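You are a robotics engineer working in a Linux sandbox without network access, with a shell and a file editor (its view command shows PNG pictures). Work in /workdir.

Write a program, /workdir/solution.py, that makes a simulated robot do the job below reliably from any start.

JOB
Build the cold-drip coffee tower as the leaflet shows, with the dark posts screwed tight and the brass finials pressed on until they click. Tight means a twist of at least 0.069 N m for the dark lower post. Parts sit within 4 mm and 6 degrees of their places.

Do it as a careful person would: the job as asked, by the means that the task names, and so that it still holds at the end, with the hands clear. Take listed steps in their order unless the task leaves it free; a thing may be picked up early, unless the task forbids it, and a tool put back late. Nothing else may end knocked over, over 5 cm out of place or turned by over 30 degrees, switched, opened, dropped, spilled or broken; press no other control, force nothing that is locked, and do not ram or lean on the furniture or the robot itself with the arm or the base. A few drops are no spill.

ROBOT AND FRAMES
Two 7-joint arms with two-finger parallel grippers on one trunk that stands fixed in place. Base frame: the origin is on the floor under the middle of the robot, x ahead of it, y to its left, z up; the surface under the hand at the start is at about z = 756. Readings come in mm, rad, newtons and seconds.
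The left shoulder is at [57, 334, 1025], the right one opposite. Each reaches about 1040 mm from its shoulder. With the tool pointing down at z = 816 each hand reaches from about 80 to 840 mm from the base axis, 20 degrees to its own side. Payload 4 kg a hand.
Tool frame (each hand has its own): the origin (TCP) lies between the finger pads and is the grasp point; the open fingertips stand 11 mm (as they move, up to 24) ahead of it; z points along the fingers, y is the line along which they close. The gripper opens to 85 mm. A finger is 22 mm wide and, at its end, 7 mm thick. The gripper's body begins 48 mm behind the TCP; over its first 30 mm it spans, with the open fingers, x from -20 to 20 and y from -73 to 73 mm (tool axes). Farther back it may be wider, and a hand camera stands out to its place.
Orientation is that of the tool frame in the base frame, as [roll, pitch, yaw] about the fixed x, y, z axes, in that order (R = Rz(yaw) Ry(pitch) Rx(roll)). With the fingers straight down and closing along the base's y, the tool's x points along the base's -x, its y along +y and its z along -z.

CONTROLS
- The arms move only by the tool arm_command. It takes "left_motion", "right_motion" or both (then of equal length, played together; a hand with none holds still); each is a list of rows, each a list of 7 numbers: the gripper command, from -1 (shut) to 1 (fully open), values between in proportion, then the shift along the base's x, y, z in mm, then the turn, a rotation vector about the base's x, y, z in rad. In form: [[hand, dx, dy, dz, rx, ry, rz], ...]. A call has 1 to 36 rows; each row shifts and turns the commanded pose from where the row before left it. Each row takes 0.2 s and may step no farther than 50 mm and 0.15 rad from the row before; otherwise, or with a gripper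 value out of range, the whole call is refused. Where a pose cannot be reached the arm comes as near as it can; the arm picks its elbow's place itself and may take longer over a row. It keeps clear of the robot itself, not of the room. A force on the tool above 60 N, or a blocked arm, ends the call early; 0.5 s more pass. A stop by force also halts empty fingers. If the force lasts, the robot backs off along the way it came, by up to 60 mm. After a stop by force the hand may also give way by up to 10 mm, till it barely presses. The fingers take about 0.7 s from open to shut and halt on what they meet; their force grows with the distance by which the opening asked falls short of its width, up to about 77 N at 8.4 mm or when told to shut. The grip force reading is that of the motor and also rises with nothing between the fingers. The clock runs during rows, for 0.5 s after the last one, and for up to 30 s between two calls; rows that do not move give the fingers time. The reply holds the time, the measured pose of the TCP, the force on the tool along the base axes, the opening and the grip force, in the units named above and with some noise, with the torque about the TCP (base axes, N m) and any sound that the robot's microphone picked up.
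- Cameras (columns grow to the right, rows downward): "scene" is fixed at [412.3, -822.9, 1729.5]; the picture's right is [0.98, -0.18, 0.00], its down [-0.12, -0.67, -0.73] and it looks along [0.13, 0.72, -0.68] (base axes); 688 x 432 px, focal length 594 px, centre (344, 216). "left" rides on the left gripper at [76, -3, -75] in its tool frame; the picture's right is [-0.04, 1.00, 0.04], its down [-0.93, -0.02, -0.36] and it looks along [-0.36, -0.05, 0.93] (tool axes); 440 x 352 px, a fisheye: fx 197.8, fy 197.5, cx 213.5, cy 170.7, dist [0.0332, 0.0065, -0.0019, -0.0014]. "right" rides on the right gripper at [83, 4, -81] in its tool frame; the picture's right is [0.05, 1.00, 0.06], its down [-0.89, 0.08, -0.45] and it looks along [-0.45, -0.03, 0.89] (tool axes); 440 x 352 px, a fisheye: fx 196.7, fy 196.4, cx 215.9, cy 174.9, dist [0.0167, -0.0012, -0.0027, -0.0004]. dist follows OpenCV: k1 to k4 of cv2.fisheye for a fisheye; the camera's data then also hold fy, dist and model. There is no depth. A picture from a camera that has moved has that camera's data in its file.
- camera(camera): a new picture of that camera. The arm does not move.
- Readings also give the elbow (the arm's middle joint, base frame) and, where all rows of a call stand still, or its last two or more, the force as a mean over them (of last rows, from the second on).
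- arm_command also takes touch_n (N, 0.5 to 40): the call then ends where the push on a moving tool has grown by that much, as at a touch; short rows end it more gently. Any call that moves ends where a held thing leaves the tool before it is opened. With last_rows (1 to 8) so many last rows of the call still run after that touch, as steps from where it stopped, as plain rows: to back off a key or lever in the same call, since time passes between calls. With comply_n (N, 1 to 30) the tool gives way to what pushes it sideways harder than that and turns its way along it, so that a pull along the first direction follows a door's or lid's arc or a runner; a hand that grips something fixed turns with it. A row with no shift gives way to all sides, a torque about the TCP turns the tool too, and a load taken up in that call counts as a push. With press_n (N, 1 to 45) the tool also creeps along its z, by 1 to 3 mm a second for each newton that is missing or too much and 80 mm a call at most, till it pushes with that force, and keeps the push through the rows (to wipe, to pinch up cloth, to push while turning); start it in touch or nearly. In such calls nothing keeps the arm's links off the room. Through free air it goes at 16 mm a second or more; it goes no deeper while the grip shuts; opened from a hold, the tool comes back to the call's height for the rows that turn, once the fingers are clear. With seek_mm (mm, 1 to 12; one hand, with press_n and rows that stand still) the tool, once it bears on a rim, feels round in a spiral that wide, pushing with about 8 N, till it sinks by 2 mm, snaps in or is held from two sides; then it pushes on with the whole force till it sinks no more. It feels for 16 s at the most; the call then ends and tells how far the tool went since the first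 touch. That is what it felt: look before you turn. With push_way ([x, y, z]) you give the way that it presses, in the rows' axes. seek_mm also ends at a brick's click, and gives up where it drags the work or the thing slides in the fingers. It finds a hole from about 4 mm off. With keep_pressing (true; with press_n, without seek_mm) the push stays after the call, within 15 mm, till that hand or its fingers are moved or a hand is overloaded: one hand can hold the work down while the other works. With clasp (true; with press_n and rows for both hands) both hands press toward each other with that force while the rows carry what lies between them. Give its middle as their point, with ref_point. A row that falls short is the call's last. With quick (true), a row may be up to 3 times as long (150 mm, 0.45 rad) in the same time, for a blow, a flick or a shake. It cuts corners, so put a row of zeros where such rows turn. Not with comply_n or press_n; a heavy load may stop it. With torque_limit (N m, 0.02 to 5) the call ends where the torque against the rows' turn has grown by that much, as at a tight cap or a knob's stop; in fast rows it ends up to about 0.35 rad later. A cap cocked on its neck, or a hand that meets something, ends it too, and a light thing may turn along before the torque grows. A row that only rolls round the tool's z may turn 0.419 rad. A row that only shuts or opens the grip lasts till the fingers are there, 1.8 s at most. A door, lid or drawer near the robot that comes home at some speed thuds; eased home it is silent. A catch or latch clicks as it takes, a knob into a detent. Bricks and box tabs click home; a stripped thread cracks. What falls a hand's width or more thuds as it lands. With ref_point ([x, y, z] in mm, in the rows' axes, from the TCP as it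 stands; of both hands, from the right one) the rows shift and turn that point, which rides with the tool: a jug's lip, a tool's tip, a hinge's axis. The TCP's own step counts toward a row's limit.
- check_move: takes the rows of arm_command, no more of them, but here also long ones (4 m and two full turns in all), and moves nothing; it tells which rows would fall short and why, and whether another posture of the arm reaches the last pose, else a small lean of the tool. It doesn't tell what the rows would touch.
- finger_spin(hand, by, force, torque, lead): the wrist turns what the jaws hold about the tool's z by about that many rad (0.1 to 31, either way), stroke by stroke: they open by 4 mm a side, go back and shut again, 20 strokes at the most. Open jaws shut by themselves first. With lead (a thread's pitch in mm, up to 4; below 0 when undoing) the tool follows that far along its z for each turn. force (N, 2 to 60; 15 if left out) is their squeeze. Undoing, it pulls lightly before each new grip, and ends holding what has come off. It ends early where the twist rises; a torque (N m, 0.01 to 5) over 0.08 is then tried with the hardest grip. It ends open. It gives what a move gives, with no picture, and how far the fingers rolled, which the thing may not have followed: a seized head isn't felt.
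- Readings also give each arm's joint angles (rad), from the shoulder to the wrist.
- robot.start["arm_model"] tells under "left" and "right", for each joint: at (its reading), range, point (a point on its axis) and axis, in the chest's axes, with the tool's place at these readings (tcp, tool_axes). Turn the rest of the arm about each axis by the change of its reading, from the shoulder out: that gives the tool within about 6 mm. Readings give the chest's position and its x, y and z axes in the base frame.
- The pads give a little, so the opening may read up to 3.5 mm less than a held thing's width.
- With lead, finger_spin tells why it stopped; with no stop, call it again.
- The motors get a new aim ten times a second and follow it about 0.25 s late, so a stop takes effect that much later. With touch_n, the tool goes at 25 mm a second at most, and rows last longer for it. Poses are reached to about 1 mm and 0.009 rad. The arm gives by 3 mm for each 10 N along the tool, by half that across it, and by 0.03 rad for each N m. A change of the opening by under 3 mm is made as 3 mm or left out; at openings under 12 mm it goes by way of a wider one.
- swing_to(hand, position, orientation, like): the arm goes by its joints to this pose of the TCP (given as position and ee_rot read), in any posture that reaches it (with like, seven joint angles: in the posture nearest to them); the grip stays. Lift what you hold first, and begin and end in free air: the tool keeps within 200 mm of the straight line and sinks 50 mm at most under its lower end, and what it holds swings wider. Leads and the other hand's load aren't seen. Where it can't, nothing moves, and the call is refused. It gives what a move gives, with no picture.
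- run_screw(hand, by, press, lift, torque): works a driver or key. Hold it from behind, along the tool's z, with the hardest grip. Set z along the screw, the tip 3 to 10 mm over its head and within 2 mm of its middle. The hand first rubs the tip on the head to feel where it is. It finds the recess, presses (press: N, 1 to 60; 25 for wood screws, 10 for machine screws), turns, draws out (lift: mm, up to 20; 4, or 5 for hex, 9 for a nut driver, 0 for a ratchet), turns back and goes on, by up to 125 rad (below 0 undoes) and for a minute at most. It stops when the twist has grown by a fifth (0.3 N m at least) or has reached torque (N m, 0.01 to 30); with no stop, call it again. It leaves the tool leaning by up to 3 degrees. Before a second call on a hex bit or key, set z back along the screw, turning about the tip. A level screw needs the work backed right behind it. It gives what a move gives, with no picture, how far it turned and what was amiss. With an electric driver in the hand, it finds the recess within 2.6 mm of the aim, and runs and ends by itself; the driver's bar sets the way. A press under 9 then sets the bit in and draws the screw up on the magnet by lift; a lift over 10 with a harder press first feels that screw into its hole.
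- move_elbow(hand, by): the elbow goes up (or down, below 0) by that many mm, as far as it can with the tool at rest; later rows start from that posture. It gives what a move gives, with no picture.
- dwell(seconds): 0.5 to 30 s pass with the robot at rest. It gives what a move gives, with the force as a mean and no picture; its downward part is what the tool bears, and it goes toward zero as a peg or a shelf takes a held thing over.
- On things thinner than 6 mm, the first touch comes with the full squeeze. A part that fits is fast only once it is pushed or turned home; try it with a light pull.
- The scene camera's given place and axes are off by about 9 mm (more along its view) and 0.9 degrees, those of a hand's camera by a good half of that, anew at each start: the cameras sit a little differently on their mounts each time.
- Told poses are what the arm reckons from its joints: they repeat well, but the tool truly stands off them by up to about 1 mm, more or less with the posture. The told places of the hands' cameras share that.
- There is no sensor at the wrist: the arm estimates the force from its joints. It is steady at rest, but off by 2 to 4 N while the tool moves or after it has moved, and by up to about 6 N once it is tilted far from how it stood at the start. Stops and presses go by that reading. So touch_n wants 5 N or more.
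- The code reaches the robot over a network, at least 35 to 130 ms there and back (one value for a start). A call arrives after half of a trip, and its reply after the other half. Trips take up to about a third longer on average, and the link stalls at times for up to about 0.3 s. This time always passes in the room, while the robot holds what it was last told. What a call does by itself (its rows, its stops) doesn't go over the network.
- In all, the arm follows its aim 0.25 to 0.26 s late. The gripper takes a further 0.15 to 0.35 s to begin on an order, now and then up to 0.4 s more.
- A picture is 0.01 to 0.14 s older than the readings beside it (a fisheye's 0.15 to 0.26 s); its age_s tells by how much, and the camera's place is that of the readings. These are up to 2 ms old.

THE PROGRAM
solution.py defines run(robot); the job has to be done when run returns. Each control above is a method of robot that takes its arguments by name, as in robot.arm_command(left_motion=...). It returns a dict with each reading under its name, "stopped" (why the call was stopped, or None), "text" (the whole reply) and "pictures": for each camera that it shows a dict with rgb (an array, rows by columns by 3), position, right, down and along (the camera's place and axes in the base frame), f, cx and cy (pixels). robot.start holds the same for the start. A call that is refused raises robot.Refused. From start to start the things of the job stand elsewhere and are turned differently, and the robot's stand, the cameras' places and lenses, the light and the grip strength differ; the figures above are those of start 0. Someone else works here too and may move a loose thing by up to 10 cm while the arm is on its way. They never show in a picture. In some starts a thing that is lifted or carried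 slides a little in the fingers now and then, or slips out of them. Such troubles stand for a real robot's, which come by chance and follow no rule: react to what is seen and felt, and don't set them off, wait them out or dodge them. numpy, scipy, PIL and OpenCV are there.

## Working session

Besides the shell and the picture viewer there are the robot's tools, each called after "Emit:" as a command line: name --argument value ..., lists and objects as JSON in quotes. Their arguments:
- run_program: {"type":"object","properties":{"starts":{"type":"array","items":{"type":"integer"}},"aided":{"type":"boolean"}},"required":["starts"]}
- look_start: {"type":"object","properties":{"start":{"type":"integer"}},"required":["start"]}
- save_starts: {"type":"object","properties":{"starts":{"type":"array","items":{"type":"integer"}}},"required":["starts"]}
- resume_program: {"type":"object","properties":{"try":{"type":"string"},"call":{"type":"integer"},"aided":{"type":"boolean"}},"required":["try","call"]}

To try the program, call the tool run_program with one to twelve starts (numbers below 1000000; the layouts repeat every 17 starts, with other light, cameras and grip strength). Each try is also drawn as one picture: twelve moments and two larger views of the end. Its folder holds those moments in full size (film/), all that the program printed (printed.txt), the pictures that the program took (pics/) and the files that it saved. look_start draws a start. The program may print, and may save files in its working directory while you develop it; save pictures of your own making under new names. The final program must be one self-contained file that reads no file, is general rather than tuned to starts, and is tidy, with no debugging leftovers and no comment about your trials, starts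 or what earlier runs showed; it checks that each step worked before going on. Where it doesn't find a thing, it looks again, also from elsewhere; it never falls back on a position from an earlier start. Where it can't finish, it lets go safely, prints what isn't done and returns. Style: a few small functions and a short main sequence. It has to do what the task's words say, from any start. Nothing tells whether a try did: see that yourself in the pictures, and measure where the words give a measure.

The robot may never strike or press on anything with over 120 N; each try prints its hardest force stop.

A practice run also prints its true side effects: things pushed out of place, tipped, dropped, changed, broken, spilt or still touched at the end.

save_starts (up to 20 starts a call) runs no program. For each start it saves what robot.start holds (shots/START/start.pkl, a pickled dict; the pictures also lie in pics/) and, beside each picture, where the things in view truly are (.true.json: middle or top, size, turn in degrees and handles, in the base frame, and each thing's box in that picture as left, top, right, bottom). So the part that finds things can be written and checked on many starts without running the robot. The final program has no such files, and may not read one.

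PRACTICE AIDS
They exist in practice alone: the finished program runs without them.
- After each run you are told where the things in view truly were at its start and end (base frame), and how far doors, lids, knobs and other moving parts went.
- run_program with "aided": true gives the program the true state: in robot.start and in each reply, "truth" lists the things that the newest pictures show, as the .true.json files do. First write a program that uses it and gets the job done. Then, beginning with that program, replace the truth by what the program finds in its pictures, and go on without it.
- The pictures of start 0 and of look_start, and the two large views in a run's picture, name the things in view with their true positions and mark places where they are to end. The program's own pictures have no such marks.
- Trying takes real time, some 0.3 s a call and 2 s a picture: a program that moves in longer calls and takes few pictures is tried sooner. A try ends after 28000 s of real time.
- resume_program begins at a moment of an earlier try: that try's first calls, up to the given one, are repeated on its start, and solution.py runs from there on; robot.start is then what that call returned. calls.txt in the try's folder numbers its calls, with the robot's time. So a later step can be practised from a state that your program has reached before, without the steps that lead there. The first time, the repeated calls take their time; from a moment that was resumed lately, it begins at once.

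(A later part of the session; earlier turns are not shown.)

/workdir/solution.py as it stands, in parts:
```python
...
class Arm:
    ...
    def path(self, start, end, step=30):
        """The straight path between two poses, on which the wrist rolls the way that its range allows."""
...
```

Emit:
run_program --starts '[110,127,118,94,95,96,97,98,99,100,101,102]'

```text
start 110: the program ran to its end; ended at 1871 s after 632 calls; force stops 0; side effects: none; picture: runs/033_start110/film.png
truly, at the start (base frame, mm): tower base middle [622.0, -114.0, 789.0], turned -95.0 degrees; pale upper post middle [586.0, -270.0, 836.0], turned -95.0 degrees; pale upper post middle [569.0, -323.0, 836.0], turned 79.0 degrees; pale upper post middle [561.0, -361.0, 836.0], turned 53.0 degrees; round shelf middle [725.0, 55.0, 788.0], turned -95.0 degrees; round shelf middle [586.0, 193.0, 788.0], turned -162.0 degrees; small glass carafe middle [546.0, 42.0, 811.0], turned -95.0 degrees; china funnel middle [663.0, -344.0, 785.0], turned 37.0 degrees; glass brew chamber middle [817.0, -202.0, 800.0], turned -86.0 degrees; lift-out filter middle [621.0, -466.0, 818.0], turned 93.0 degrees; glass water globe middle [772.0, 199.0, 817.0], turned -95.0 degrees; globe lid middle [701.0, -438.0, 787.0], turned -77.0 degrees; dark lower post middle [511.0, -264.0, 843.0], turned -95.0 degrees; brass finial middle [614.0, -304.0, 784.0], turned 157.0 degrees; dark lower post middle [501.0, -310.0, 843.0], turned -38.0 degrees; brass finial middle [723.0, -312.0, 784.0], turned -112.0 degrees
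truly, at the end (base frame, mm): tower base middle [623.0, -113.0, 789.0], turned -95.0 degrees; pale upper post middle [587.0, -164.0, 970.0], turned -19.0 degrees; pale upper post middle [684.0, -119.0, 970.0], turned 53.0 degrees; pale upper post middle [597.0, -58.0, 970.0], turned 7.0 degrees; round shelf middle [622.0, -113.0, 1019.0], turned -95.0 degrees; round shelf middle [623.0, -113.0, 902.0], turned 144.0 degrees; small glass carafe middle [623.0, -112.0, 831.0], turned -11.0 degrees; glass brew chamber middle [623.0, -114.0, 930.0], turned -143.0 degrees; lift-out filter middle [622.0, -113.0, 940.0], turned 88.0 degrees; glass water globe middle [623.0, -113.0, 1051.0], turned -81.0 degrees; globe lid middle [624.0, -113.0, 1102.0], turned 8.0 degrees; dark lower post middle [587.0, -164.0, 864.0], turned 88.0 degrees; brass finial middle [587.0, -164.0, 1035.0], turned 93.0 degrees; dark lower post middle [597.0, -58.0, 864.0], turned -145.0 degrees; brass finial middle [684.0, -119.0, 1035.0], turned -118.0 degrees; dark lower post middle [684.0, -119.0, 864.0], turned 80.0 degrees

start 127: the program ran to its end; ended at 1892 s after 632 calls; force stops 0; side effects: none; picture: runs/033_start127/film.png
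truly, at the start (base frame, mm): tower base middle [622.0, -114.0, 789.0], turned -95.0 degrees; pale upper post middle [586.0, -270.0, 836.0], turned -95.0 degrees; pale upper post middle [569.0, -323.0, 836.0], turned 79.0 degrees; pale upper post middle [561.0, -361.0, 836.0], turned 53.0 degrees; round shelf middle [725.0, 55.0, 788.0], turned -95.0 degrees; round shelf middle [586.0, 193.0, 788.0], turned -162.0 degrees; small glass carafe middle [546.0, 42.0, 811.0], turned -95.0 degrees; china funnel middle [663.0, -344.0, 785.0], turned 37.0 degrees; glass brew chamber middle [817.0, -201.0, 800.0], turned -86.0 degrees; lift-out filter middle [621.0, -466.0, 818.0], turned 93.0 degrees; glass water globe middle [772.0, 199.0, 817.0], turned -95.0 degrees; globe lid middle [701.0, -438.0, 787.0], turned -77.0 degrees; dark lower post middle [511.0, -264.0, 843.0], turned -95.0 degrees; brass finial middle [614.0, -304.0, 784.0], turned 157.0 degrees; dark lower post middle [501.0, -310.0, 843.0], turned -38.0 degrees; brass finial middle [723.0, -312.0, 784.0], turned -112.0 degrees
truly, at the end (base frame, mm): tower base middle [623.0, -114.0, 789.0], turned -93.0 degrees; pale upper post middle [589.0, -165.0, 970.0], turned -18.0 degrees; round shelf middle [623.0, -114.0, 1019.0], turned -93.0 degrees; round shelf middle [623.0, -114.0, 902.0], turned 147.0 degrees; small glass carafe middle [623.0, -115.0, 831.0], turned -79.0 degrees; glass brew chamber middle [624.0, -114.0, 930.0], turned -123.0 degrees; glass water globe middle [623.0, -113.0, 1051.0], turned -79.0 degrees; globe lid middle [624.0, -114.0, 1102.0], turned 0.0 degrees; dark lower post middle [589.0, -166.0, 864.0], turned 91.0 degrees; brass finial middle [589.0, -165.0, 1035.0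], turned -95.0 degrees; dark lower post middle [595.0, -59.0, 864.0], turned -143.0 degrees; brass finial middle [684.0, -118.0, 1035.0], turned -116.0 degrees; dark lower post middle [684.0, -118.0, 864.0], turned 82.0 degrees; brass finial middle [595.0, -59.0, 1035.0], turned -59.0 degrees

start 118: the program ran to its end; ended at 1706 s after 574 calls; force stops 0; side effects: none; picture: runs/033_start118/film.png
truly, at the start (base frame, mm): tower base middle [549.0, -137.0, 784.0], turned -101.0 degrees; pale upper post middle [494.0, -291.0, 831.0], turned -101.0 degrees; pale upper post middle [471.0, -336.0, 831.0], turned -100.0 degrees; pale upper post middle [485.0, -409.0, 831.0], turned 169.0 degrees; round shelf middle [672.0, 23.0, 783.0], turned -101.0 degrees; round shelf middle [553.0, 175.0, 783.0], turned 72.0 degrees; small glass carafe middle [489.0, 30.0, 806.0], turned -101.0 degrees; china funnel middle [578.0, -505.0, 779.0], turned -137.0 degrees; glass brew chamber middle [672.0, -237.0, 807.0], turned -125.0 degrees; lift-out filter middle [560.0, -339.0, 813.0], turned -175.0 degrees; glass water globe middle [735.0, 164.0, 812.0], turned -101.0 degrees; globe lid middle [628.0, -422.0, 781.0], turned 10.0 degrees; dark lower post middle [420.0, -276.0, 839.0], turned -101.0 degrees; brass finial middle [514.0, -508.0, 779.0], turned 32.0 degrees; dark lower post middle [405.0, -356.0, 839.0], turned -52.0 degrees; brass finial middle [355.0, -331.0, 765.0], turned 83.0 degrees
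truly, at the end (base frame, mm): tower base middle [548.0, -136.0, 784.0], turned -101.0 degrees; pale upper post middle [508.0, -184.0, 968.0], turned -92.0 degrees; pale upper post middle [610.0, -148.0, 968.0], turned -171.0 degrees; pale upper post middle [528.0, -77.0, 968.0], turned -63.0 degrees; round shelf middle [549.0, -136.0, 1018.0], turned -101.0 degrees; round shelf middle [549.0, -136.0, 899.0], turned -101.0 degrees; small glass carafe middle [549.0, -135.0, 827.0], turned -72.0 degrees; glass brew chamber middle [550.0, -136.0, 927.0], turned -65.0 degrees; lift-out filter middle [551.0, -137.0, 937.0], turned -95.0 degrees; glass water globe middle [549.0, -135.0, 1050.0], turned 167.0 degrees; globe lid middle [550.0, -135.0, 1102.0], turned 60.0 degrees; dark lower post middle [507.0, -183.0, 860.0], turned -43.0 degrees; brass finial middle [528.0, -77.0, 1034.0], turned 132.0 degrees; dark lower post middle [528.0, -77.0, 860.0], turned -33.0 degrees; brass finial middle [508.0, -184.0, 1034.0], turned -73.0 degrees; dark lower post middle [610.0, -148.0, 860.0], turned -39.0 degrees

start 94: the program ran to its end; ended at 2179 s after 704 calls; force stops 0; side effects: none; picture: runs/033_start94/film.png
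truly, at the start (base frame, mm): tower base middle [615.0, 54.0, 786.0], turned -85.0 degrees; pale upper post middle [605.0, -133.0, 834.0], turned -92.0 degrees; pale upper post middle [621.0, -183.0, 834.0], turned -77.0 degrees; pale upper post middle [590.0, -239.0, 834.0], turned 175.0 degrees; round shelf middle [689.0, 243.0, 785.0], turned -85.0 degrees; round shelf middle [526.0, 349.0, 785.0], turned -127.0 degrees; small glass carafe middle [511.0, 198.0, 808.0], turned -85.0 degrees; china funnel middle [805.0, -147.0, 781.0], turned 120.0 degrees; glass brew chamber middle [837.0, -63.0, 801.0], turned 87.0 degrees; lift-out filter middle [661.0, -155.0, 816.0], turned -7.0 degrees; glass water globe middle [711.0, 397.0, 814.0], turned -85.0 degrees; globe lid middle [743.0, -279.0, 783.0], turned 36.0 degrees; dark lower post middle [531.0, -131.0, 842.0], turned -90.0 degrees; brass finial middle [713.0, -219.0, 781.0], turned -94.0 degrees; dark lower post middle [520.0, -185.0, 842.0], turned 86.0 degrees; brass finial middle [726.0, -113.0, 781.0], turned 61.0 degrees
truly, at the end (base frame, mm): tower base middle [615.0, 54.0, 786.0], turned -85.0 degrees; pale upper post middle [678.0, 60.0, 972.0], turned -130.0 degrees; pale upper post middle [589.0, -3.0, 972.0], turned -111.0 degrees; pale upper post middle [579.0, 106.0, 972.0], turned -69.0 degrees; round shelf middle [616.0, 55.0, 902.0], turned -85.0 degrees; round shelf middle [616.0, 54.0, 1022.0], turned 35.0 degrees; small glass carafe middle [615.0, 54.0, 829.0], turned 171.0 degrees; glass brew chamber middle [616.0, 56.0, 930.0], turned 179.0 degrees; glass water globe middle [616.0, 54.0, 1055.0], turned -90.0 degrees; globe lid middle [616.0, 54.0, 1107.0], turned 11.0 degrees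; brass finial middle [579.0, 106.0, 1039.0], turned -79.0 degrees; dark lower post middle [678.0, 60.0, 863.0], turned -64.0 degrees; brass finial middle [678.0, 60.0, 1039.0], turned 4.0 degrees; brass finial middle [589.0, -3.0, 1039.0], turned 39.0 degrees

start 95: the program ran to its end; ended at 1884 s after 639 calls; force stops 0; side effects: none; picture: runs/033_start95/film.png
truly, at the start (base frame, mm): tower base middle [547.0, -76.0, 792.0], turned -91.0 degrees; pale upper post middle [521.0, -237.0, 839.0], turned -91.0 degrees; pale upper post middle [507.0, -299.0, 839.0], turned -31.0 degrees; pale upper post middle [534.0, -340.0, 839.0], turned 29.0 degrees; round shelf middle [640.0, 103.0, 791.0], turned -91.0 degrees; round shelf middle [497.0, 201.0, 791.0], turned -114.0 degrees; small glass carafe middle [459.0, 77.0, 814.0], turned -91.0 degrees; china funnel middle [668.0, -400.0, 787.0], turned -143.0 degrees; glass brew chamber middle [703.0, -178.0, 815.0], turned 177.0 degrees; lift-out filter middle [714.0, -305.0, 821.0], turned -131.0 degrees; glass water globe middle [677.0, 252.0, 820.0], turned -91.0 degrees; globe lid middle [627.0, -325.0, 789.0], turned 56.0 degrees; dark lower post middle [445.0, -236.0, 847.0], turned -91.0 degrees; brass finial middle [560.0, -397.0, 786.0], turned -170.0 degrees; dark lower post middle [421.0, -287.0, 847.0], turned 101.0 degrees; brass finial middle [427.0, -468.0, 775.0], turned -94.0 degrees
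truly, at the end (base frame, mm): tower base middle [547.0, -78.0, 792.0], turned -90.0 degrees; pale upper post middle [610.0, -78.0, 976.0], turned -151.0 degrees; pale upper post middle [516.0, -132.0, 976.0], turned -60.0 degrees; pale upper post middle [516.0, -23.0, 976.0], turned -12.0 degrees; round shelf middle [547.0, -78.0, 1025.0], turned -90.0 degrees; round shelf middle [547.0, -78.0, 907.0], turned 30.0 degrees; small glass carafe middle [549.0, -77.0, 834.0], turned -2.0 degrees; glass brew chamber middle [548.0, -78.0, 935.0], turned -155.0 degrees; lift-out filter middle [549.0, -79.0, 945.0], turned -121.0 degrees; glass water globe middle [547.0, -78.0, 1058.0], turned -83.0 degrees; globe lid middle [548.0, -77.0, 1110.0], turned 5.0 degrees; dark lower post middle [516.0, -132.0, 868.0], turned 118.0 degrees; brass finial middle [516.0, -132.0, 1042.0], turned 130.0 degrees; dark lower post middle [516.0, -23.0, 868.0], turned -70.0 degrees; brass finial middle [609.0, -77.0, 1042.0], turned 115.0 degrees; dark lower post middle [610.0, -78.0, 868.0], turned -10.0 degrees

start 96: the program ran to its end; ended at 1710 s after 602 calls; force stops 0; side effects: none; picture: runs/033_start96/film.png
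truly, at the start (base frame, mm): tower base middle [528.0, -163.0, 788.0], turned -102.0 degrees; pale upper post middle [471.0, -316.0, 835.0], turned -102.0 degrees; pale upper post middle [461.0, -348.0, 835.0], turned 178.0 degrees; pale upper post middle [467.0, -418.0, 835.0], turned 124.0 degrees; round shelf middle [655.0, -6.0, 787.0], turned -102.0 degrees; round shelf middle [550.0, 141.0, 787.0], turned -120.0 degrees; small glass carafe middle [472.0, 5.0, 810.0], turned -102.0 degrees; china funnel middle [583.0, -457.0, 783.0], turned -100.0 degrees; glass brew chamber middle [657.0, -268.0, 811.0], turned 98.0 degrees; lift-out filter middle [665.0, -463.0, 806.0], turned 19.0 degrees; glass water globe middle [721.0, 133.0, 816.0], turned -102.0 degrees; globe lid middle [570.0, -536.0, 785.0], turned 51.0 degrees; dark lower post middle [396.0, -300.0, 843.0], turned -102.0 degrees; brass finial middle [534.0, -355.0, 783.0], turned 149.0 degrees; dark lower post middle [395.0, -358.0, 843.0], turned -40.0 degrees; brass finial middle [305.0, -513.0, 771.0], turned 110.0 degrees
truly, at the end (base frame, mm): tower base middle [530.0, -164.0, 788.0], turned -103.0 degrees; pale upper post middle [591.0, -178.0, 972.0], turned -175.0 degrees; pale upper post middle [511.0, -104.0, 972.0], turned 125.0 degrees; pale upper post middle [487.0, -210.0, 972.0], turned 152.0 degrees; round shelf middle [530.0, -165.0, 903.0], turned 137.0 degrees; round shelf middle [530.0, -164.0, 1022.0], turned -103.0 degrees; small glass carafe middle [530.0, -165.0, 831.0], turned -35.0 degrees; glass brew chamber middle [531.0, -164.0, 931.0], turned 104.0 degrees; lift-out filter middle [532.0, -164.0, 941.0], turned 66.0 degrees; glass water globe middle [530.0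, -165.0, 1055.0], turned 164.0 degrees; globe lid middle [530.0, -166.0, 1106.0], turned -162.0 degrees; dark lower post middle [487.0, -210.0, 864.0], turned -176.0 degrees; brass finial middle [488.0, -210.0, 1039.0], turned 57.0 degrees; dark lower post middle [511.0, -104.0, 864.0], turned 37.0 degrees; brass finial middle [591.0, -178.0, 1039.0], turned 158.0 degrees; dark lower post middle [591.0, -178.0, 864.0], turned 146.0 degrees

start 97: the program ran to its end; ended at 1903 s after 625 calls; force stops 0; side effects: none; picture: runs/033_start97/film.png
truly, at the start (base frame, mm): tower base middle [625.0, 98.0, 793.0], turned -88.0 degrees; pale upper post middle [579.0, -71.0, 843.0], turned -118.0 degrees; pale upper post middle [618.0, -122.0, 843.0], turned -129.0 degrees; pale upper post middle [599.0, -198.0, 843.0], turned 137.0 degrees; round shelf middle [712.0, 291.0, 792.0], turned -88.0 degrees; round shelf middle [559.0, 397.0, 792.0], turned -117.0 degrees; small glass carafe middle [524.0, 254.0, 816.0], turned -88.0 degrees; china funnel middle [765.0, -128.0, 788.0], turned -120.0 degrees; glass brew chamber middle [771.0, 69.0, 818.0], turned -95.0 degrees; lift-out filter middle [856.0, -181.0, 812.0], turned -34.0 degrees; glass water globe middle [743.0, 451.0, 823.0], turned -88.0 degrees; globe lid middle [690.0, -141.0, 790.0], turned 158.0 degrees; dark lower post middle [539.0, -80.0, 851.0], turned 21.0 degrees; brass finial middle [667.0, -264.0, 788.0], turned 168.0 degrees; dark lower post middle [536.0, -145.0, 851.0], turned 145.0 degrees; brass finial middle [553.0, -280.0, 788.0], turned 156.0 degrees
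truly, at the end (base frame, mm): tower base middle [625.0, 98.0, 793.0], turned -88.0 degrees; pale upper post middle [590.0, 154.0, 987.0], turned -96.0 degrees; pale upper post middle [594.0, 40.0, 987.0], turned -157.0 degrees; pale upper post middle [691.0, 100.0, 987.0], turned 178.0 degrees; round shelf middle [626.0, 98.0, 1039.0], turned -88.0 degrees; round shelf middle [626.0, 98.0, 914.0], turned 32.0 degrees; small glass carafe middle [626.0, 98.0, 838.0], turned -65.0 degrees; glass brew chamber middle [626.0, 97.0, 944.0], turned -82.0 degrees; lift-out filter middle [626.0, 97.0, 954.0], turned 67.0 degrees; glass water globe middle [627.0, 98.0, 1074.0], turned -147.0 degrees; globe lid middle [628.0, 98.0, 1128.0], turned 130.0 degrees; dark lower post middle [691.0, 100.0, 873.0], turned 149.0 degrees; brass finial middle [594.0, 40.0, 1057.0], turned 160.0 degrees; dark lower post middle [590.0, 154.0, 873.0], turned 20.0 degrees; brass finial middle [590.0, 154.0, 1057.0], turned 109.0 degrees; dark lower post middle [594.0, 40.0, 873.0], turned 30.0 degrees

start 98: the program ran to its end; ended at 1909 s after 627 calls; force stops 0; side effects: none; picture: runs/033_start98/film.png
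truly, at the start (base frame, mm): tower base middle [486.0, 36.0, 791.0], turned -101.0 degrees; pale upper post middle [431.0, -120.0, 839.0], turned -101.0 degrees; pale upper post middle [422.0, -152.0, 839.0], turned 88.0 degrees; pale upper post middle [417.0, -220.0, 839.0], turned -5.0 degrees; round shelf middle [611.0, 198.0, 790.0], turned -101.0 degrees; round shelf middle [502.0, 334.0, 790.0], turned 103.0 degrees; small glass carafe middle [426.0, 204.0, 813.0], turned -101.0 degrees; china funnel middle [643.0, -269.0, 775.0], turned -169.0 degrees; glass brew chamber middle [575.0, -109.0, 814.0], turned 78.0 degrees; lift-out filter middle [457.0, -166.0, 821.0], turned -46.0 degrees; glass water globe middle [674.0, 340.0, 819.0], turned -101.0 degrees; globe lid middle [348.0, -297.0, 788.0], turned -2.0 degrees; dark lower post middle [359.0, -128.0, 847.0], turned -105.0 degrees; brass finial middle [450.0, -273.0, 786.0], turned 19.0 degrees; dark lower post middle [350.0, -178.0, 847.0], turned 84.0 degrees; brass finial middle [288.0, -172.0, 774.0], turned 35.0 degrees
truly, at the end (base frame, mm): tower base middle [481.0, 42.0, 791.0], turned -97.0 degrees; pale upper post middle [457.0, 101.0, 977.0], turned -17.0 degrees; pale upper post middle [544.0, 34.0, 977.0], turned -180.0 degrees; pale upper post middle [443.0, -9.0, 977.0], turned 137.0 degrees; round shelf middle [481.0, 42.0, 907.0], turned 143.0 degrees; round shelf middle [482.0, 41.0, 1028.0], turned -98.0 degrees; small glass carafe middle [481.0, 42.0, 834.0], turned -28.0 degrees; glass brew chamber middle [481.0, 41.0, 936.0], turned 88.0 degrees; lift-out filter middle [482.0, 41.0, 946.0], turned 26.0 degrees; glass water globe middle [481.0, 41.0, 1061.0], turned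 -69.0 degrees; globe lid middle [481.0, 42.0, 1113.0], turned 161.0 degrees; dark lower post middle [443.0, -9.0, 868.0], turned 109.0 degrees; brass finial middle [443.0, -9.0, 1045.0], turned 52.0 degrees; dark lower post middle [544.0, 34.0, 868.0], turned -2.0 degrees; brass finial middle [544.0, 34.0, 1045.0], turned -122.0 degrees; dark lower post middle [457.0, 101.0, 868.0], turned 2.0 degrees

start 99: the program ran to its end; ended at 1847 s after 604 calls; force stops 0; side effects: none; picture: runs/033_start99/film.png
truly, at the start (base frame, mm): tower base middle [520.0, 45.0, 778.0], turned -89.0 degrees; pale upper post middle [487.0, -131.0, 828.0], turned -116.0 degrees; pale upper post middle [483.0, -204.0, 828.0], turned -1.0 degrees; pale upper post middle [507.0, -270.0, 828.0], turned -136.0 degrees; round shelf middle [611.0, 237.0, 777.0], turned -89.0 degrees; round shelf middle [458.0, 367.0, 777.0], turned -67.0 degrees; small glass carafe middle [422.0, 203.0, 801.0], turned -89.0 degrees; china funnel middle [747.0, -227.0, 761.0], turned 168.0 degrees; glass brew chamber middle [684.0, 20.0, 803.0], turned -166.0 degrees; lift-out filter middle [392.0, -256.0, 809.0], turned 32.0 degrees; glass water globe middle [644.0, 396.0, 808.0], turned -89.0 degrees; globe lid middle [644.0, -297.0, 775.0], turned 75.0 degrees; dark lower post middle [409.0, -122.0, 836.0], turned -26.0 degrees; brass finial middle [452.0, -319.0, 773.0], turned -148.0 degrees; dark lower post middle [395.0, -198.0, 836.0], turned 128.0 degrees; brass finial middle [507.0, -312.0, 773.0], turned 112.0 degrees
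truly, at the end (base frame, mm): tower base middle [519.0, 47.0, 778.0], turned -90.0 degrees; pale upper post middle [487.0, 105.0, 971.0], turned -47.0 degrees; pale upper post middle [585.0, 47.0, 971.0], turned 39.0 degrees; pale upper post middle [486.0, -9.0, 971.0], turned -177.0 degrees; round shelf middle [520.0, 48.0, 899.0], turned 150.0 degrees; round shelf middle [520.0, 48.0, 1024.0], turned 30.0 degrees; small glass carafe middle [520.0, 48.0, 823.0], turned 50.0 degrees; china funnel middle [521.0, 46.0, 865.0], turned -102.0 degrees; glass brew chamber middle [520.0, 47.0, 929.0], turned 164.0 degrees; lift-out filter middle [521.0, 47.0, 939.0], turned 91.0 degrees; glass water globe middle [521.0, 48.0, 1058.0], turned -70.0 degrees; globe lid middle [521.0, 48.0, 1113.0], turned -175.0 degrees; dark lower post middle [486.0, -10.0, 858.0], turned 74.0 degrees; brass finial middle [585.0, 47.0, 1042.0], turned -18.0 degrees; dark lower post middle [585.0, 47.0, 858.0], turned 139.0 degrees; brass finial middle [487.0, 105.0, 1042.0], turned -89.0 degrees

start 100: the program ran to its end; ended at 1865 s after 603 calls; force stops 0; side effects: none; picture: runs/033_start100/film.png
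truly, at the start (base frame, mm): tower base middle [479.0, 195.0, 788.0], turned -82.0 degrees; pale upper post middle [478.0, 32.0, 835.0], turned -82.0 degrees; pale upper post middle [460.0, -26.0, 835.0], turned -32.0 degrees; pale upper post middle [499.0, -91.0, 835.0], turned 127.0 degrees; round shelf middle [542.0, 387.0, 787.0], turned -82.0 degrees; round shelf middle [363.0, 484.0, 787.0], turned 147.0 degrees; small glass carafe middle [368.0, 333.0, 809.0], turned -82.0 degrees; china funnel middle [646.0, -145.0, 783.0], turned -48.0 degrees; glass brew chamber middle [558.0, 86.0, 811.0], turned -75.0 degrees; lift-out filter middle [532.0, -12.0, 817.0], turned -173.0 degrees; glass water globe middle [556.0, 540.0, 816.0], turned -82.0 degrees; globe lid middle [501.0, -143.0, 785.0], turned 58.0 degrees; dark lower post middle [403.0, 22.0, 843.0], turned -82.0 degrees; brass finial middle [417.0, -188.0, 782.0], turned 179.0 degrees; dark lower post middle [401.0, -22.0, 843.0], turned 50.0 degrees; brass finial middle [398.0, -135.0, 782.0], turned 138.0 degrees
truly, at the end (base frame, mm): tower base middle [478.0, 196.0, 788.0], turned -82.0 degrees; pale upper post middle [440.0, 245.0, 971.0], turned -62.0 degrees; pale upper post middle [540.0, 205.0, 971.0], turned 67.0 degrees; pale upper post middle [455.0, 138.0, 971.0], turned 162.0 degrees; round shelf middle [479.0, 196.0, 902.0], turned -82.0 degrees; round shelf middle [479.0, 197.0, 1021.0], turned -82.0 degrees; small glass carafe middle [479.0, 197.0, 830.0], turned 167.0 degrees; glass brew chamber middle [479.0, 196.0, 931.0], turned -174.0 degrees; lift-out filter middle [480.0, 195.0, 940.0], turned 125.0 degrees; glass water globe middle [480.0, 197.0, 1054.0], turned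 -35.0 degrees; globe lid middle [481.0, 197.0, 1105.0], turned 49.0 degrees; dark lower post middle [455.0, 138.0, 864.0], turned -23.0 degrees; brass finial middle [455.0, 138.0, 1038.0], turned -91.0 degrees; dark lower post middle [440.0, 245.0, 864.0], turned 169.0 degrees; brass finial middle [440.0, 245.0, 1038.0], turned 157.0 degrees; dark lower post middle [540.0, 205.0, 864.0], turned -86.0 degrees

start 101: the program ran to its end; ended at 1921 s after 611 calls; force stops 0; side effects: none; picture: runs/033_start101/film.png
truly, at the start (base frame, mm): tower base middle [549.0, -137.0, 784.0], turned -101.0 degrees; pale upper post middle [494.0, -291.0, 831.0], turned -101.0 degrees; pale upper post middle [471.0, -336.0, 831.0], turned -100.0 degrees; pale upper post middle [485.0, -409.0, 831.0], turned 169.0 degrees; round shelf middle [672.0, 23.0, 783.0], turned -101.0 degrees; round shelf middle [553.0, 175.0, 783.0], turned 72.0 degrees; small glass carafe middle [489.0, 30.0, 806.0], turned -101.0 degrees; china funnel middle [578.0, -504.0, 779.0], turned -137.0 degrees; glass brew chamber middle [672.0, -237.0, 807.0], turned -125.0 degrees; lift-out filter middle [560.0, -339.0, 813.0], turned -175.0 degrees; glass water globe middle [735.0, 164.0, 812.0], turned -101.0 degrees; globe lid middle [628.0, -422.0, 781.0], turned 10.0 degrees; dark lower post middle [420.0, -276.0, 839.0], turned -101.0 degrees; brass finial middle [514.0, -508.0, 779.0], turned 32.0 degrees; dark lower post middle [405.0, -356.0, 839.0], turned -52.0 degrees; brass finial middle [353.0, -331.0, 765.0], turned 83.0 degrees
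truly, at the end (base frame, mm): tower base middle [548.0, -137.0, 784.0], turned -101.0 degrees; pale upper post middle [507.0, -184.0, 968.0], turned -92.0 degrees; round shelf middle [548.0, -137.0, 1018.0], turned -101.0 degrees; round shelf middle [549.0, -137.0, 899.0], turned -101.0 degrees; small glass carafe middle [548.0, -136.0, 827.0], turned -153.0 degrees; glass water globe middle [548.0, -138.0, 1050.0], turned 164.0 degrees; dark lower post middle [507.0, -184.0, 860.0], turned 57.0 degrees; brass finial middle [528.0, -78.0, 1034.0], turned 59.0 degrees; dark lower post middle [528.0, -78.0, 860.0], turned -95.0 degrees; brass finial middle [507.0, -184.0, 1034.0], turned -63.0 degrees; dark lower post middle [609.0, -149.0, 860.0], turned -40.0 degrees; brass finial middle [609.0, -149.0, 1034.0], turned -138.0 degrees

start 102: the program ran to its end; ended at 1977 s after 651 calls; force stops 0; side effects: none; picture: runs/033_start102/film.png
truly, at the start (base frame, mm): tower base middle [593.0, 133.0, 786.0], turned -78.0 degrees; pale upper post middle [604.0, -50.0, 835.0], turned -129.0 degrees; pale upper post middle [626.0, -118.0, 835.0], turned 119.0 degrees; pale upper post middle [631.0, -172.0, 835.0], turned -73.0 degrees; round shelf middle [645.0, 338.0, 785.0], turned -78.0 degrees; round shelf middle [459.0, 419.0, 785.0], turned 155.0 degrees; small glass carafe middle [467.0, 268.0, 809.0], turned -78.0 degrees; china funnel middle [761.0, -85.0, 781.0], turned -117.0 degrees; glass brew chamber middle [709.0, 203.0, 810.0], turned -100.0 degrees; lift-out filter middle [770.0, -18.0, 817.0], turned 135.0 degrees; glass water globe middle [646.0, 499.0, 815.0], turned -78.0 degrees; globe lid middle [670.0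, -66.0, 783.0], turned -101.0 degrees; dark lower post middle [543.0, -53.0, 843.0], turned 112.0 degrees; brass finial middle [829.0, -139.0, 780.0], turned 96.0 degrees; dark lower post middle [535.0, -127.0, 843.0], turned 48.0 degrees; brass finial middle [685.0, -143.0, 780.0], turned -178.0 degrees
truly, at the end (base frame, mm): tower base middle [594.0, 134.0, 786.0], turned -78.0 degrees; pale upper post middle [550.0, 182.0, 978.0], turned -107.0 degrees; pale upper post middle [574.0, 71.0, 978.0], turned -91.0 degrees; round shelf middle [594.0, 133.0, 906.0], turned -77.0 degrees; round shelf middle [594.0, 134.0, 1030.0], turned -78.0 degrees; small glass carafe middle [594.0, 134.0, 830.0], turned 74.0 degrees; glass brew chamber middle [593.0, 133.0, 935.0], turned -98.0 degrees; lift-out filter middle [593.0, 134.0, 946.0], turned -173.0 degrees; glass water globe middle [594.0, 135.0, 1065.0], turned -66.0 degrees; globe lid middle [594.0, 135.0, 1119.0], turned -109.0 degrees; dark lower post middle [574.0, 71.0, 865.0], turned -86.0 degrees; brass finial middle [550.0, 182.0, 1048.0], turned 129.0 degrees; brass finial middle [574.0, 71.0, 1048.0], turned 175.0 degrees; brass finial middle [658.0, 147.0, 1048.0], turned -95.0 degrees
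```

```bash
cd /workdir; python - <<'E'
import cv2,glob,os,json,numpy as np
S=[110,127,118,94,95,96,97,98,99,100,101,102]
ims=[];hs=[]
for s in S:
    d=f'runs/033_start{s}'
    im=cv2.imread(sorted(glob.glob(d+'/film/*.png'))[-1])[0:330,170:490]
    im=im.copy(); cv2.putText(im,str(s),(4,18),0,0.6,(0,255,255),2); ims.append(im)
    pics=sorted(glob.glob(d+'/pics/*.png'),key=lambda p:int(os.path.basename(p).split('_')[0]))[-3:]
    for p in pics:
        h=cv2.resize(cv2.imread(p)[::-1,::-1][90:310,110:330],(212,212)); cv2.putText(h,str(s),(4,18),0,0.6,(0,255,255),2); hs.append(h)
cv2.imwrite('dev/a.png',np.vstack([np.hstack(ims[i:i+4]) for i in range(0,12,4)]))
cv2.imwrite('dev/b.png',np.vstack([np.hstack(hs[i:i+6]) for i in range(0,36,6)]))
E
cmp solution.py runs/033_start102/solution.py && echo same-file
```

```text
same-file
```

View /workdir/dev/a.png

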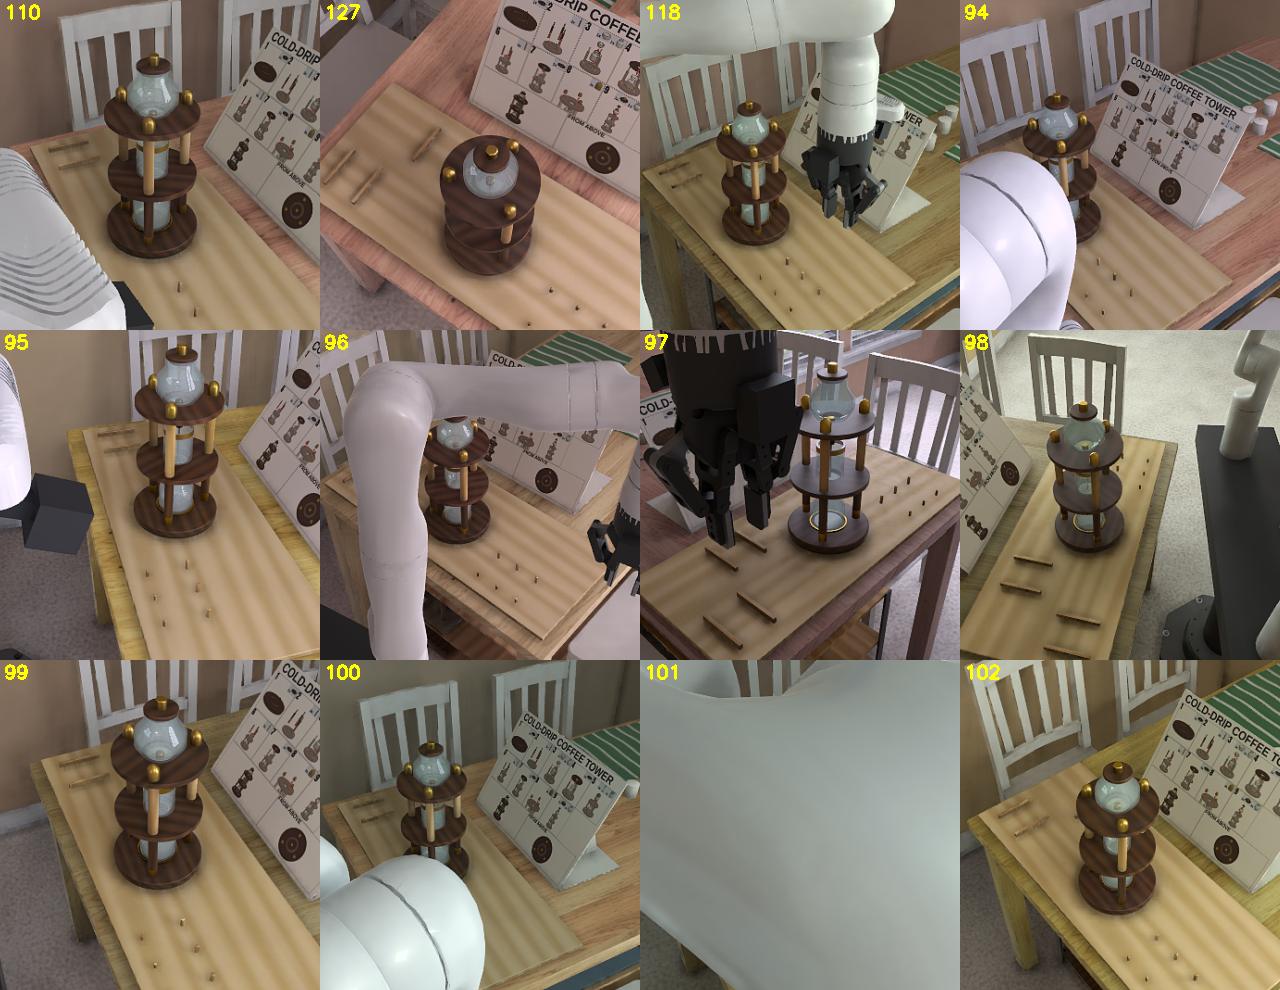

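View /workdir/dev/b.png

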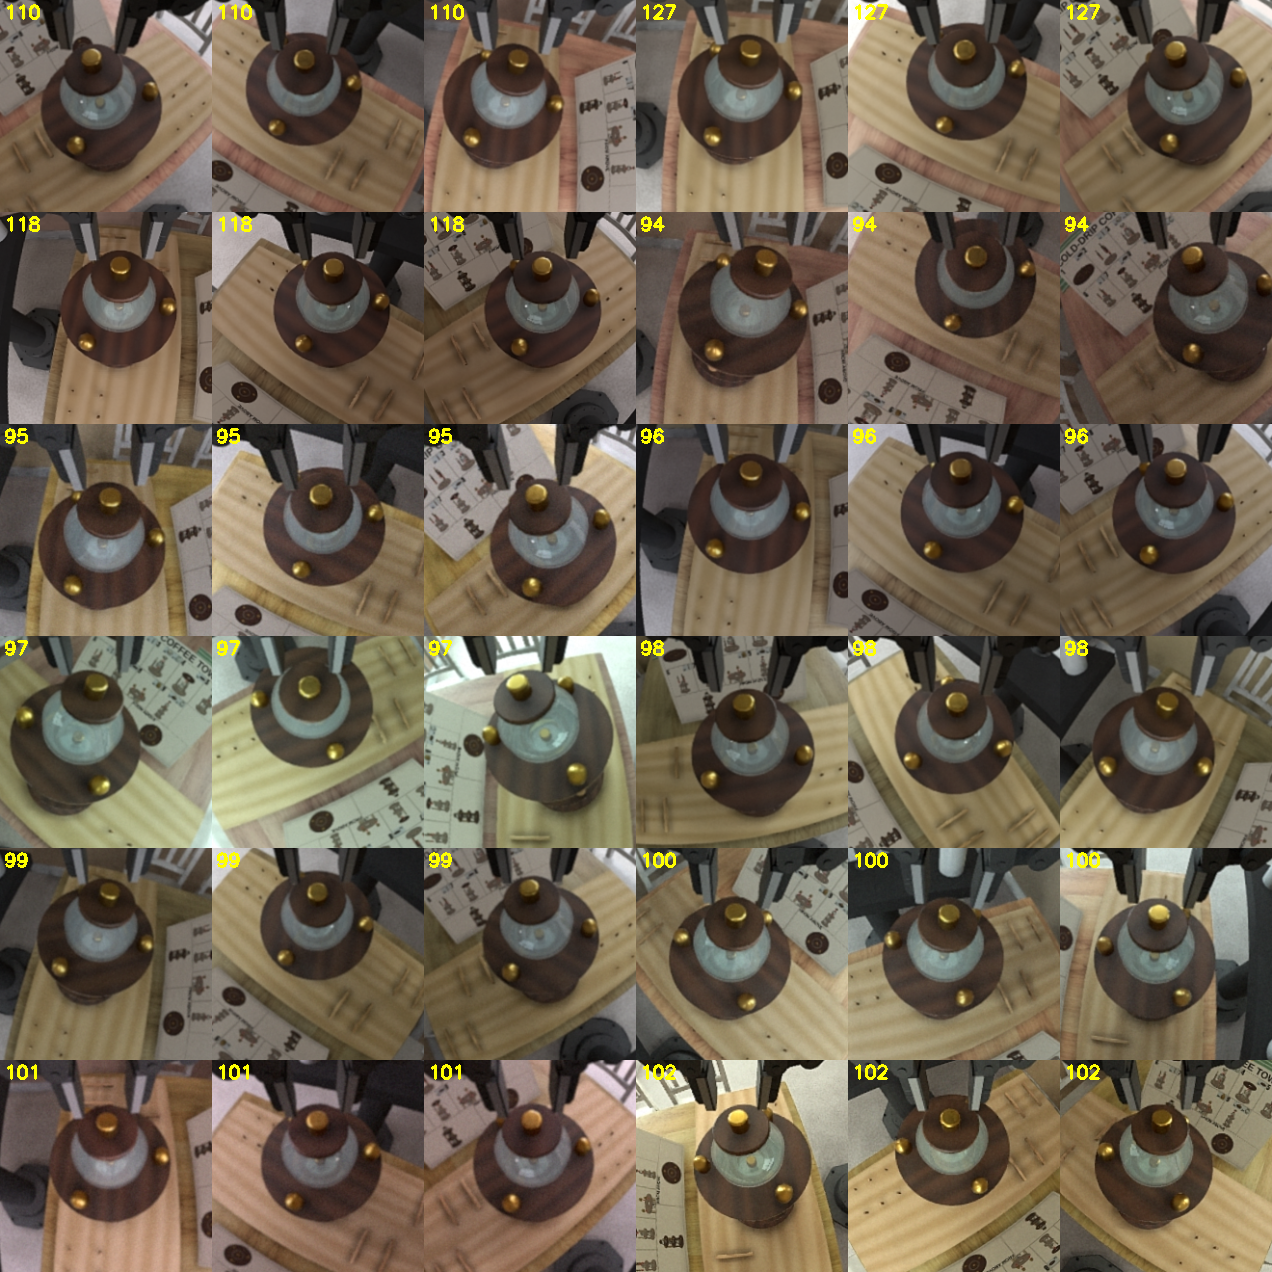

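```bash
cd /workdir; cat > dev/pat.py <<'E'
import re,sys,glob,os,cv2,numpy as np
S=[110,127,118,94,95,96,97,98,99,100,101,102]; ims=[]
for s in S:
    d=f'/workdir/runs/033_start{s}'
    L=[l.split() for l in open(d+'/calls.txt')]; L=[(int(l[0]),float(l[1]),l[3]) for l in L if l[0].isdigit()]
    cams=[l[0] for l in L if l[2]=='camera']
    pics=sorted([p for p in glob.glob(d+'/pics/*.png') if not os.path.basename(p).startswith('000')],key=lambda p:int(os.path.basename(p).split('_')[0]))
    k=[i for i,l in enumerate(L) if l[2]=='swing_to'][5]+1; out=[]
    while k<len(L):
        n,t,c=L[k]
        if c=='camera' and k+4<len(L) and [l[2] for l in L[k:k+5:2]]==['camera']*3 and abs((L[k+2][1]-t)-(L[k+4][1]-L[k+2][1]))<1.2 and L[k+4][1]-t<10: out.append(('V',n+2)); k+=5
        else: out.append(({'camera':'c','arm_command':'a','finger_spin':'S'}.get(c,''),n)); k+=1
    out=[o for o in out if o[0]]; w=''.join(o[0] for o in out)
    segs=[(out[m.start()][1],m.group(),m.end()) for m in re.finditer(r'c[ac]*',w)]
    print(s,'handlings',len(segs),'looks',w.count('V'),[(i,n,g) for i,(n,g,_) in enumerate(segs) if not re.fullmatch(r'caaca{2,3}ca{5,6}',g)])
    full=[g for g in segs if g[1].count('c')>=3]; row=[]
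    for n,g,e in full:
        c=[x for x in cams if x>=n][2]; im=cv2.resize(cv2.imread(pics[cams.index(c)])[::-1,::-1][80:260,130:310],(61,61),interpolation=cv2.INTER_AREA); row.append(im)
    ims.append(np.hstack(row+[0*row[0]]*(22-len(row))))
cv2.imwrite('/workdir/dev/a.png',np.vstack(ims))
E
python dev/pat.py
```

```text
110 handlings 18 looks 45 [(12, 433, 'caacaacaaaaaaa')]
127 handlings 17 looks 46 []
118 handlings 17 looks 42 []
94 handlings 20 looks 53 [(10, 385, 'caacaaaa'), (14, 511, 'caacaaaa'), (15, 538, 'caaa')]
95 handlings 19 looks 46 [(2, 127, 'caacaaaa')]
96 handlings 17 looks 43 []
97 handlings 18 looks 44 [(11, 415, 'caacaaaa')]
98 handlings 18 looks 44 [(5, 264, 'caacaacaaaacaaaaaaa'), (15, 558, 'caaa')]
99 handlings 17 looks 41 []
100 handlings 18 looks 44 [(2, 151, 'caacaaaaa'), (10, 381, 'caacaacaaaaaaa'), (14, 493, 'caacaacaaaaaaa')]
101 handlings 18 looks 45 [(13, 467, 'caaa')]
102 handlings 19 looks 47 [(3, 195, 'caaa'), (15, 542, 'caacaaaa')]
```

View /workdir/dev/a.png

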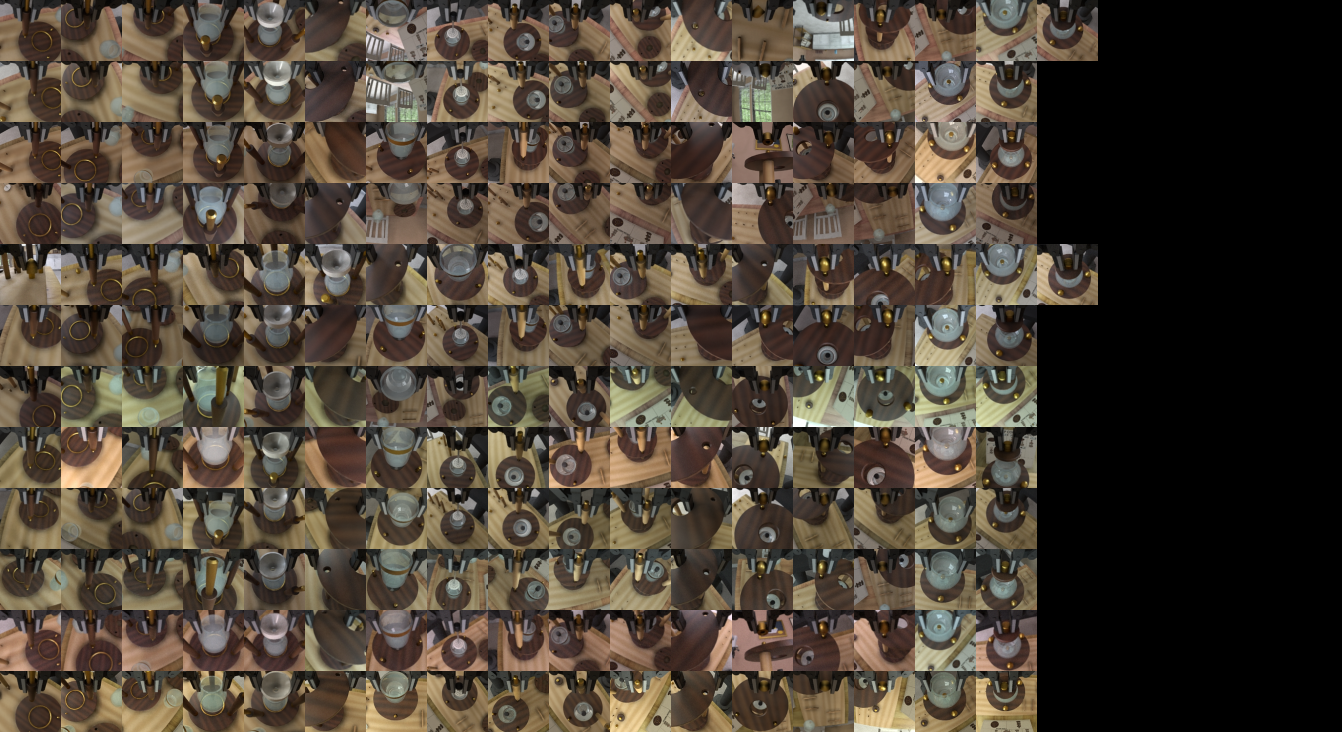

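```bash
cd /workdir && cmp solution.py old/solution_033.py && echo same && wc solution.py && cat dev/cl.py && ls runs | tail -15
```

```text
same
 1619 10285 80402 solution.py
# cl.py run a b [cols]: sheet of the pictures taken by calls a..b of a clean run
import sys,glob,cv2,numpy as np,os
run,a,b=sys.argv[1],int(sys.argv[2]),int(sys.argv[3]); cols=int(sys.argv[4]) if sys.argv[4:] else 4
only=list(map(int,sys.argv[5].split(','))) if sys.argv[5:] else None
d=f'/workdir/runs/{run}'
cams=[int(l.split()[0]) for l in open(d+'/calls.txt') if 'camera' in l]
pics=sorted([p for p in glob.glob(d+'/pics/*.png') if not os.path.basename(p).startswith('000')],key=lambda p:int(os.path.basename(p).split('_')[0]))
print(len(cams),len(pics))
ims=[]
for c,p in zip(cams,pics):
    if a<=c<=b and (not only or c in only):
        im=cv2.imread(p)[::-1,::-1]; im=cv2.resize(im[40:280,100:340],(1280//cols,1280//cols),interpolation=cv2.INTER_CUBIC)
        cv2.putText(im,f'{c} {os.path.basename(p)[:-4]}',(4,16),0,0.5,(0,255,255),1); ims.append(im)
ims+=[0*ims[0]]*(-len(ims)%cols)
cv2.imwrite('/workdir/dev/a.png',np.vstack([np.hstack(ims[i:i+cols]) for i in range(0,len(ims),cols)]))
029_start93
031_start93
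032_start93
033_start100
033_start101
033_start102
033_start110
033_start118
033_start127
033_start94
033_start95
033_start96
033_start97
033_start98
033_start99
```

```bash
cd /workdir && for s in 94 95 97 100 102; do echo == $s; cat runs/033_start$s/printed.txt | head -20; grep -n -i "thud\|left the tool\|slid\|slip" runs/033_start$s/calls.txt | head; done; sed -n 380,402p runs/033_start94/calls.txt | cut -c1-220
```

```text
== 94
== 95
== 97
== 100
== 102
380 1365.1 s arm_command
381 1365.2 s camera
382 1369.0 s arm_command
383 1369.1 s camera
384 1377.3 s arm_command
385 1377.3 s camera
386 1380.6 s arm_command
387 1382.0 s arm_command
388 1382.0 s camera
389 1385.0 s arm_command
390 1386.0 s arm_command
391 1388.2 s arm_command
392 1389.4 s move_elbow
393 1393.9 s arm_command
394 1394.0 s camera
395 1397.9 s arm_command
396 1398.0 s camera
397 1401.8 s arm_command
398 1401.9 s camera
399 1405.5 s arm_command
400 1405.6 s camera
401 1409.5 s arm_command
402 1409.5 s camera
```

```bash
cd /workdir && python dev/cl.py 033_start94 381 404 6 && cp dev/a.png dev/e1.png && python dev/cl.py 033_start94 507 545 6 && cp dev/a.png dev/e2.png && python dev/cl.py 033_start95 123 146 6 && cp dev/a.png dev/e3.png && python dev/cl.py 033_start97 411 436 6 && cp dev/a.png dev/e4.png && python dev/cl.py 033_start100 147 170 6 && cp dev/a.png dev/e5.png && python dev/cl.py 033_start102 538 562 6 && cp dev/a.png dev/e6.png
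```

```text
235 235
235 235
214 214
205 205
205 205
215 215
```

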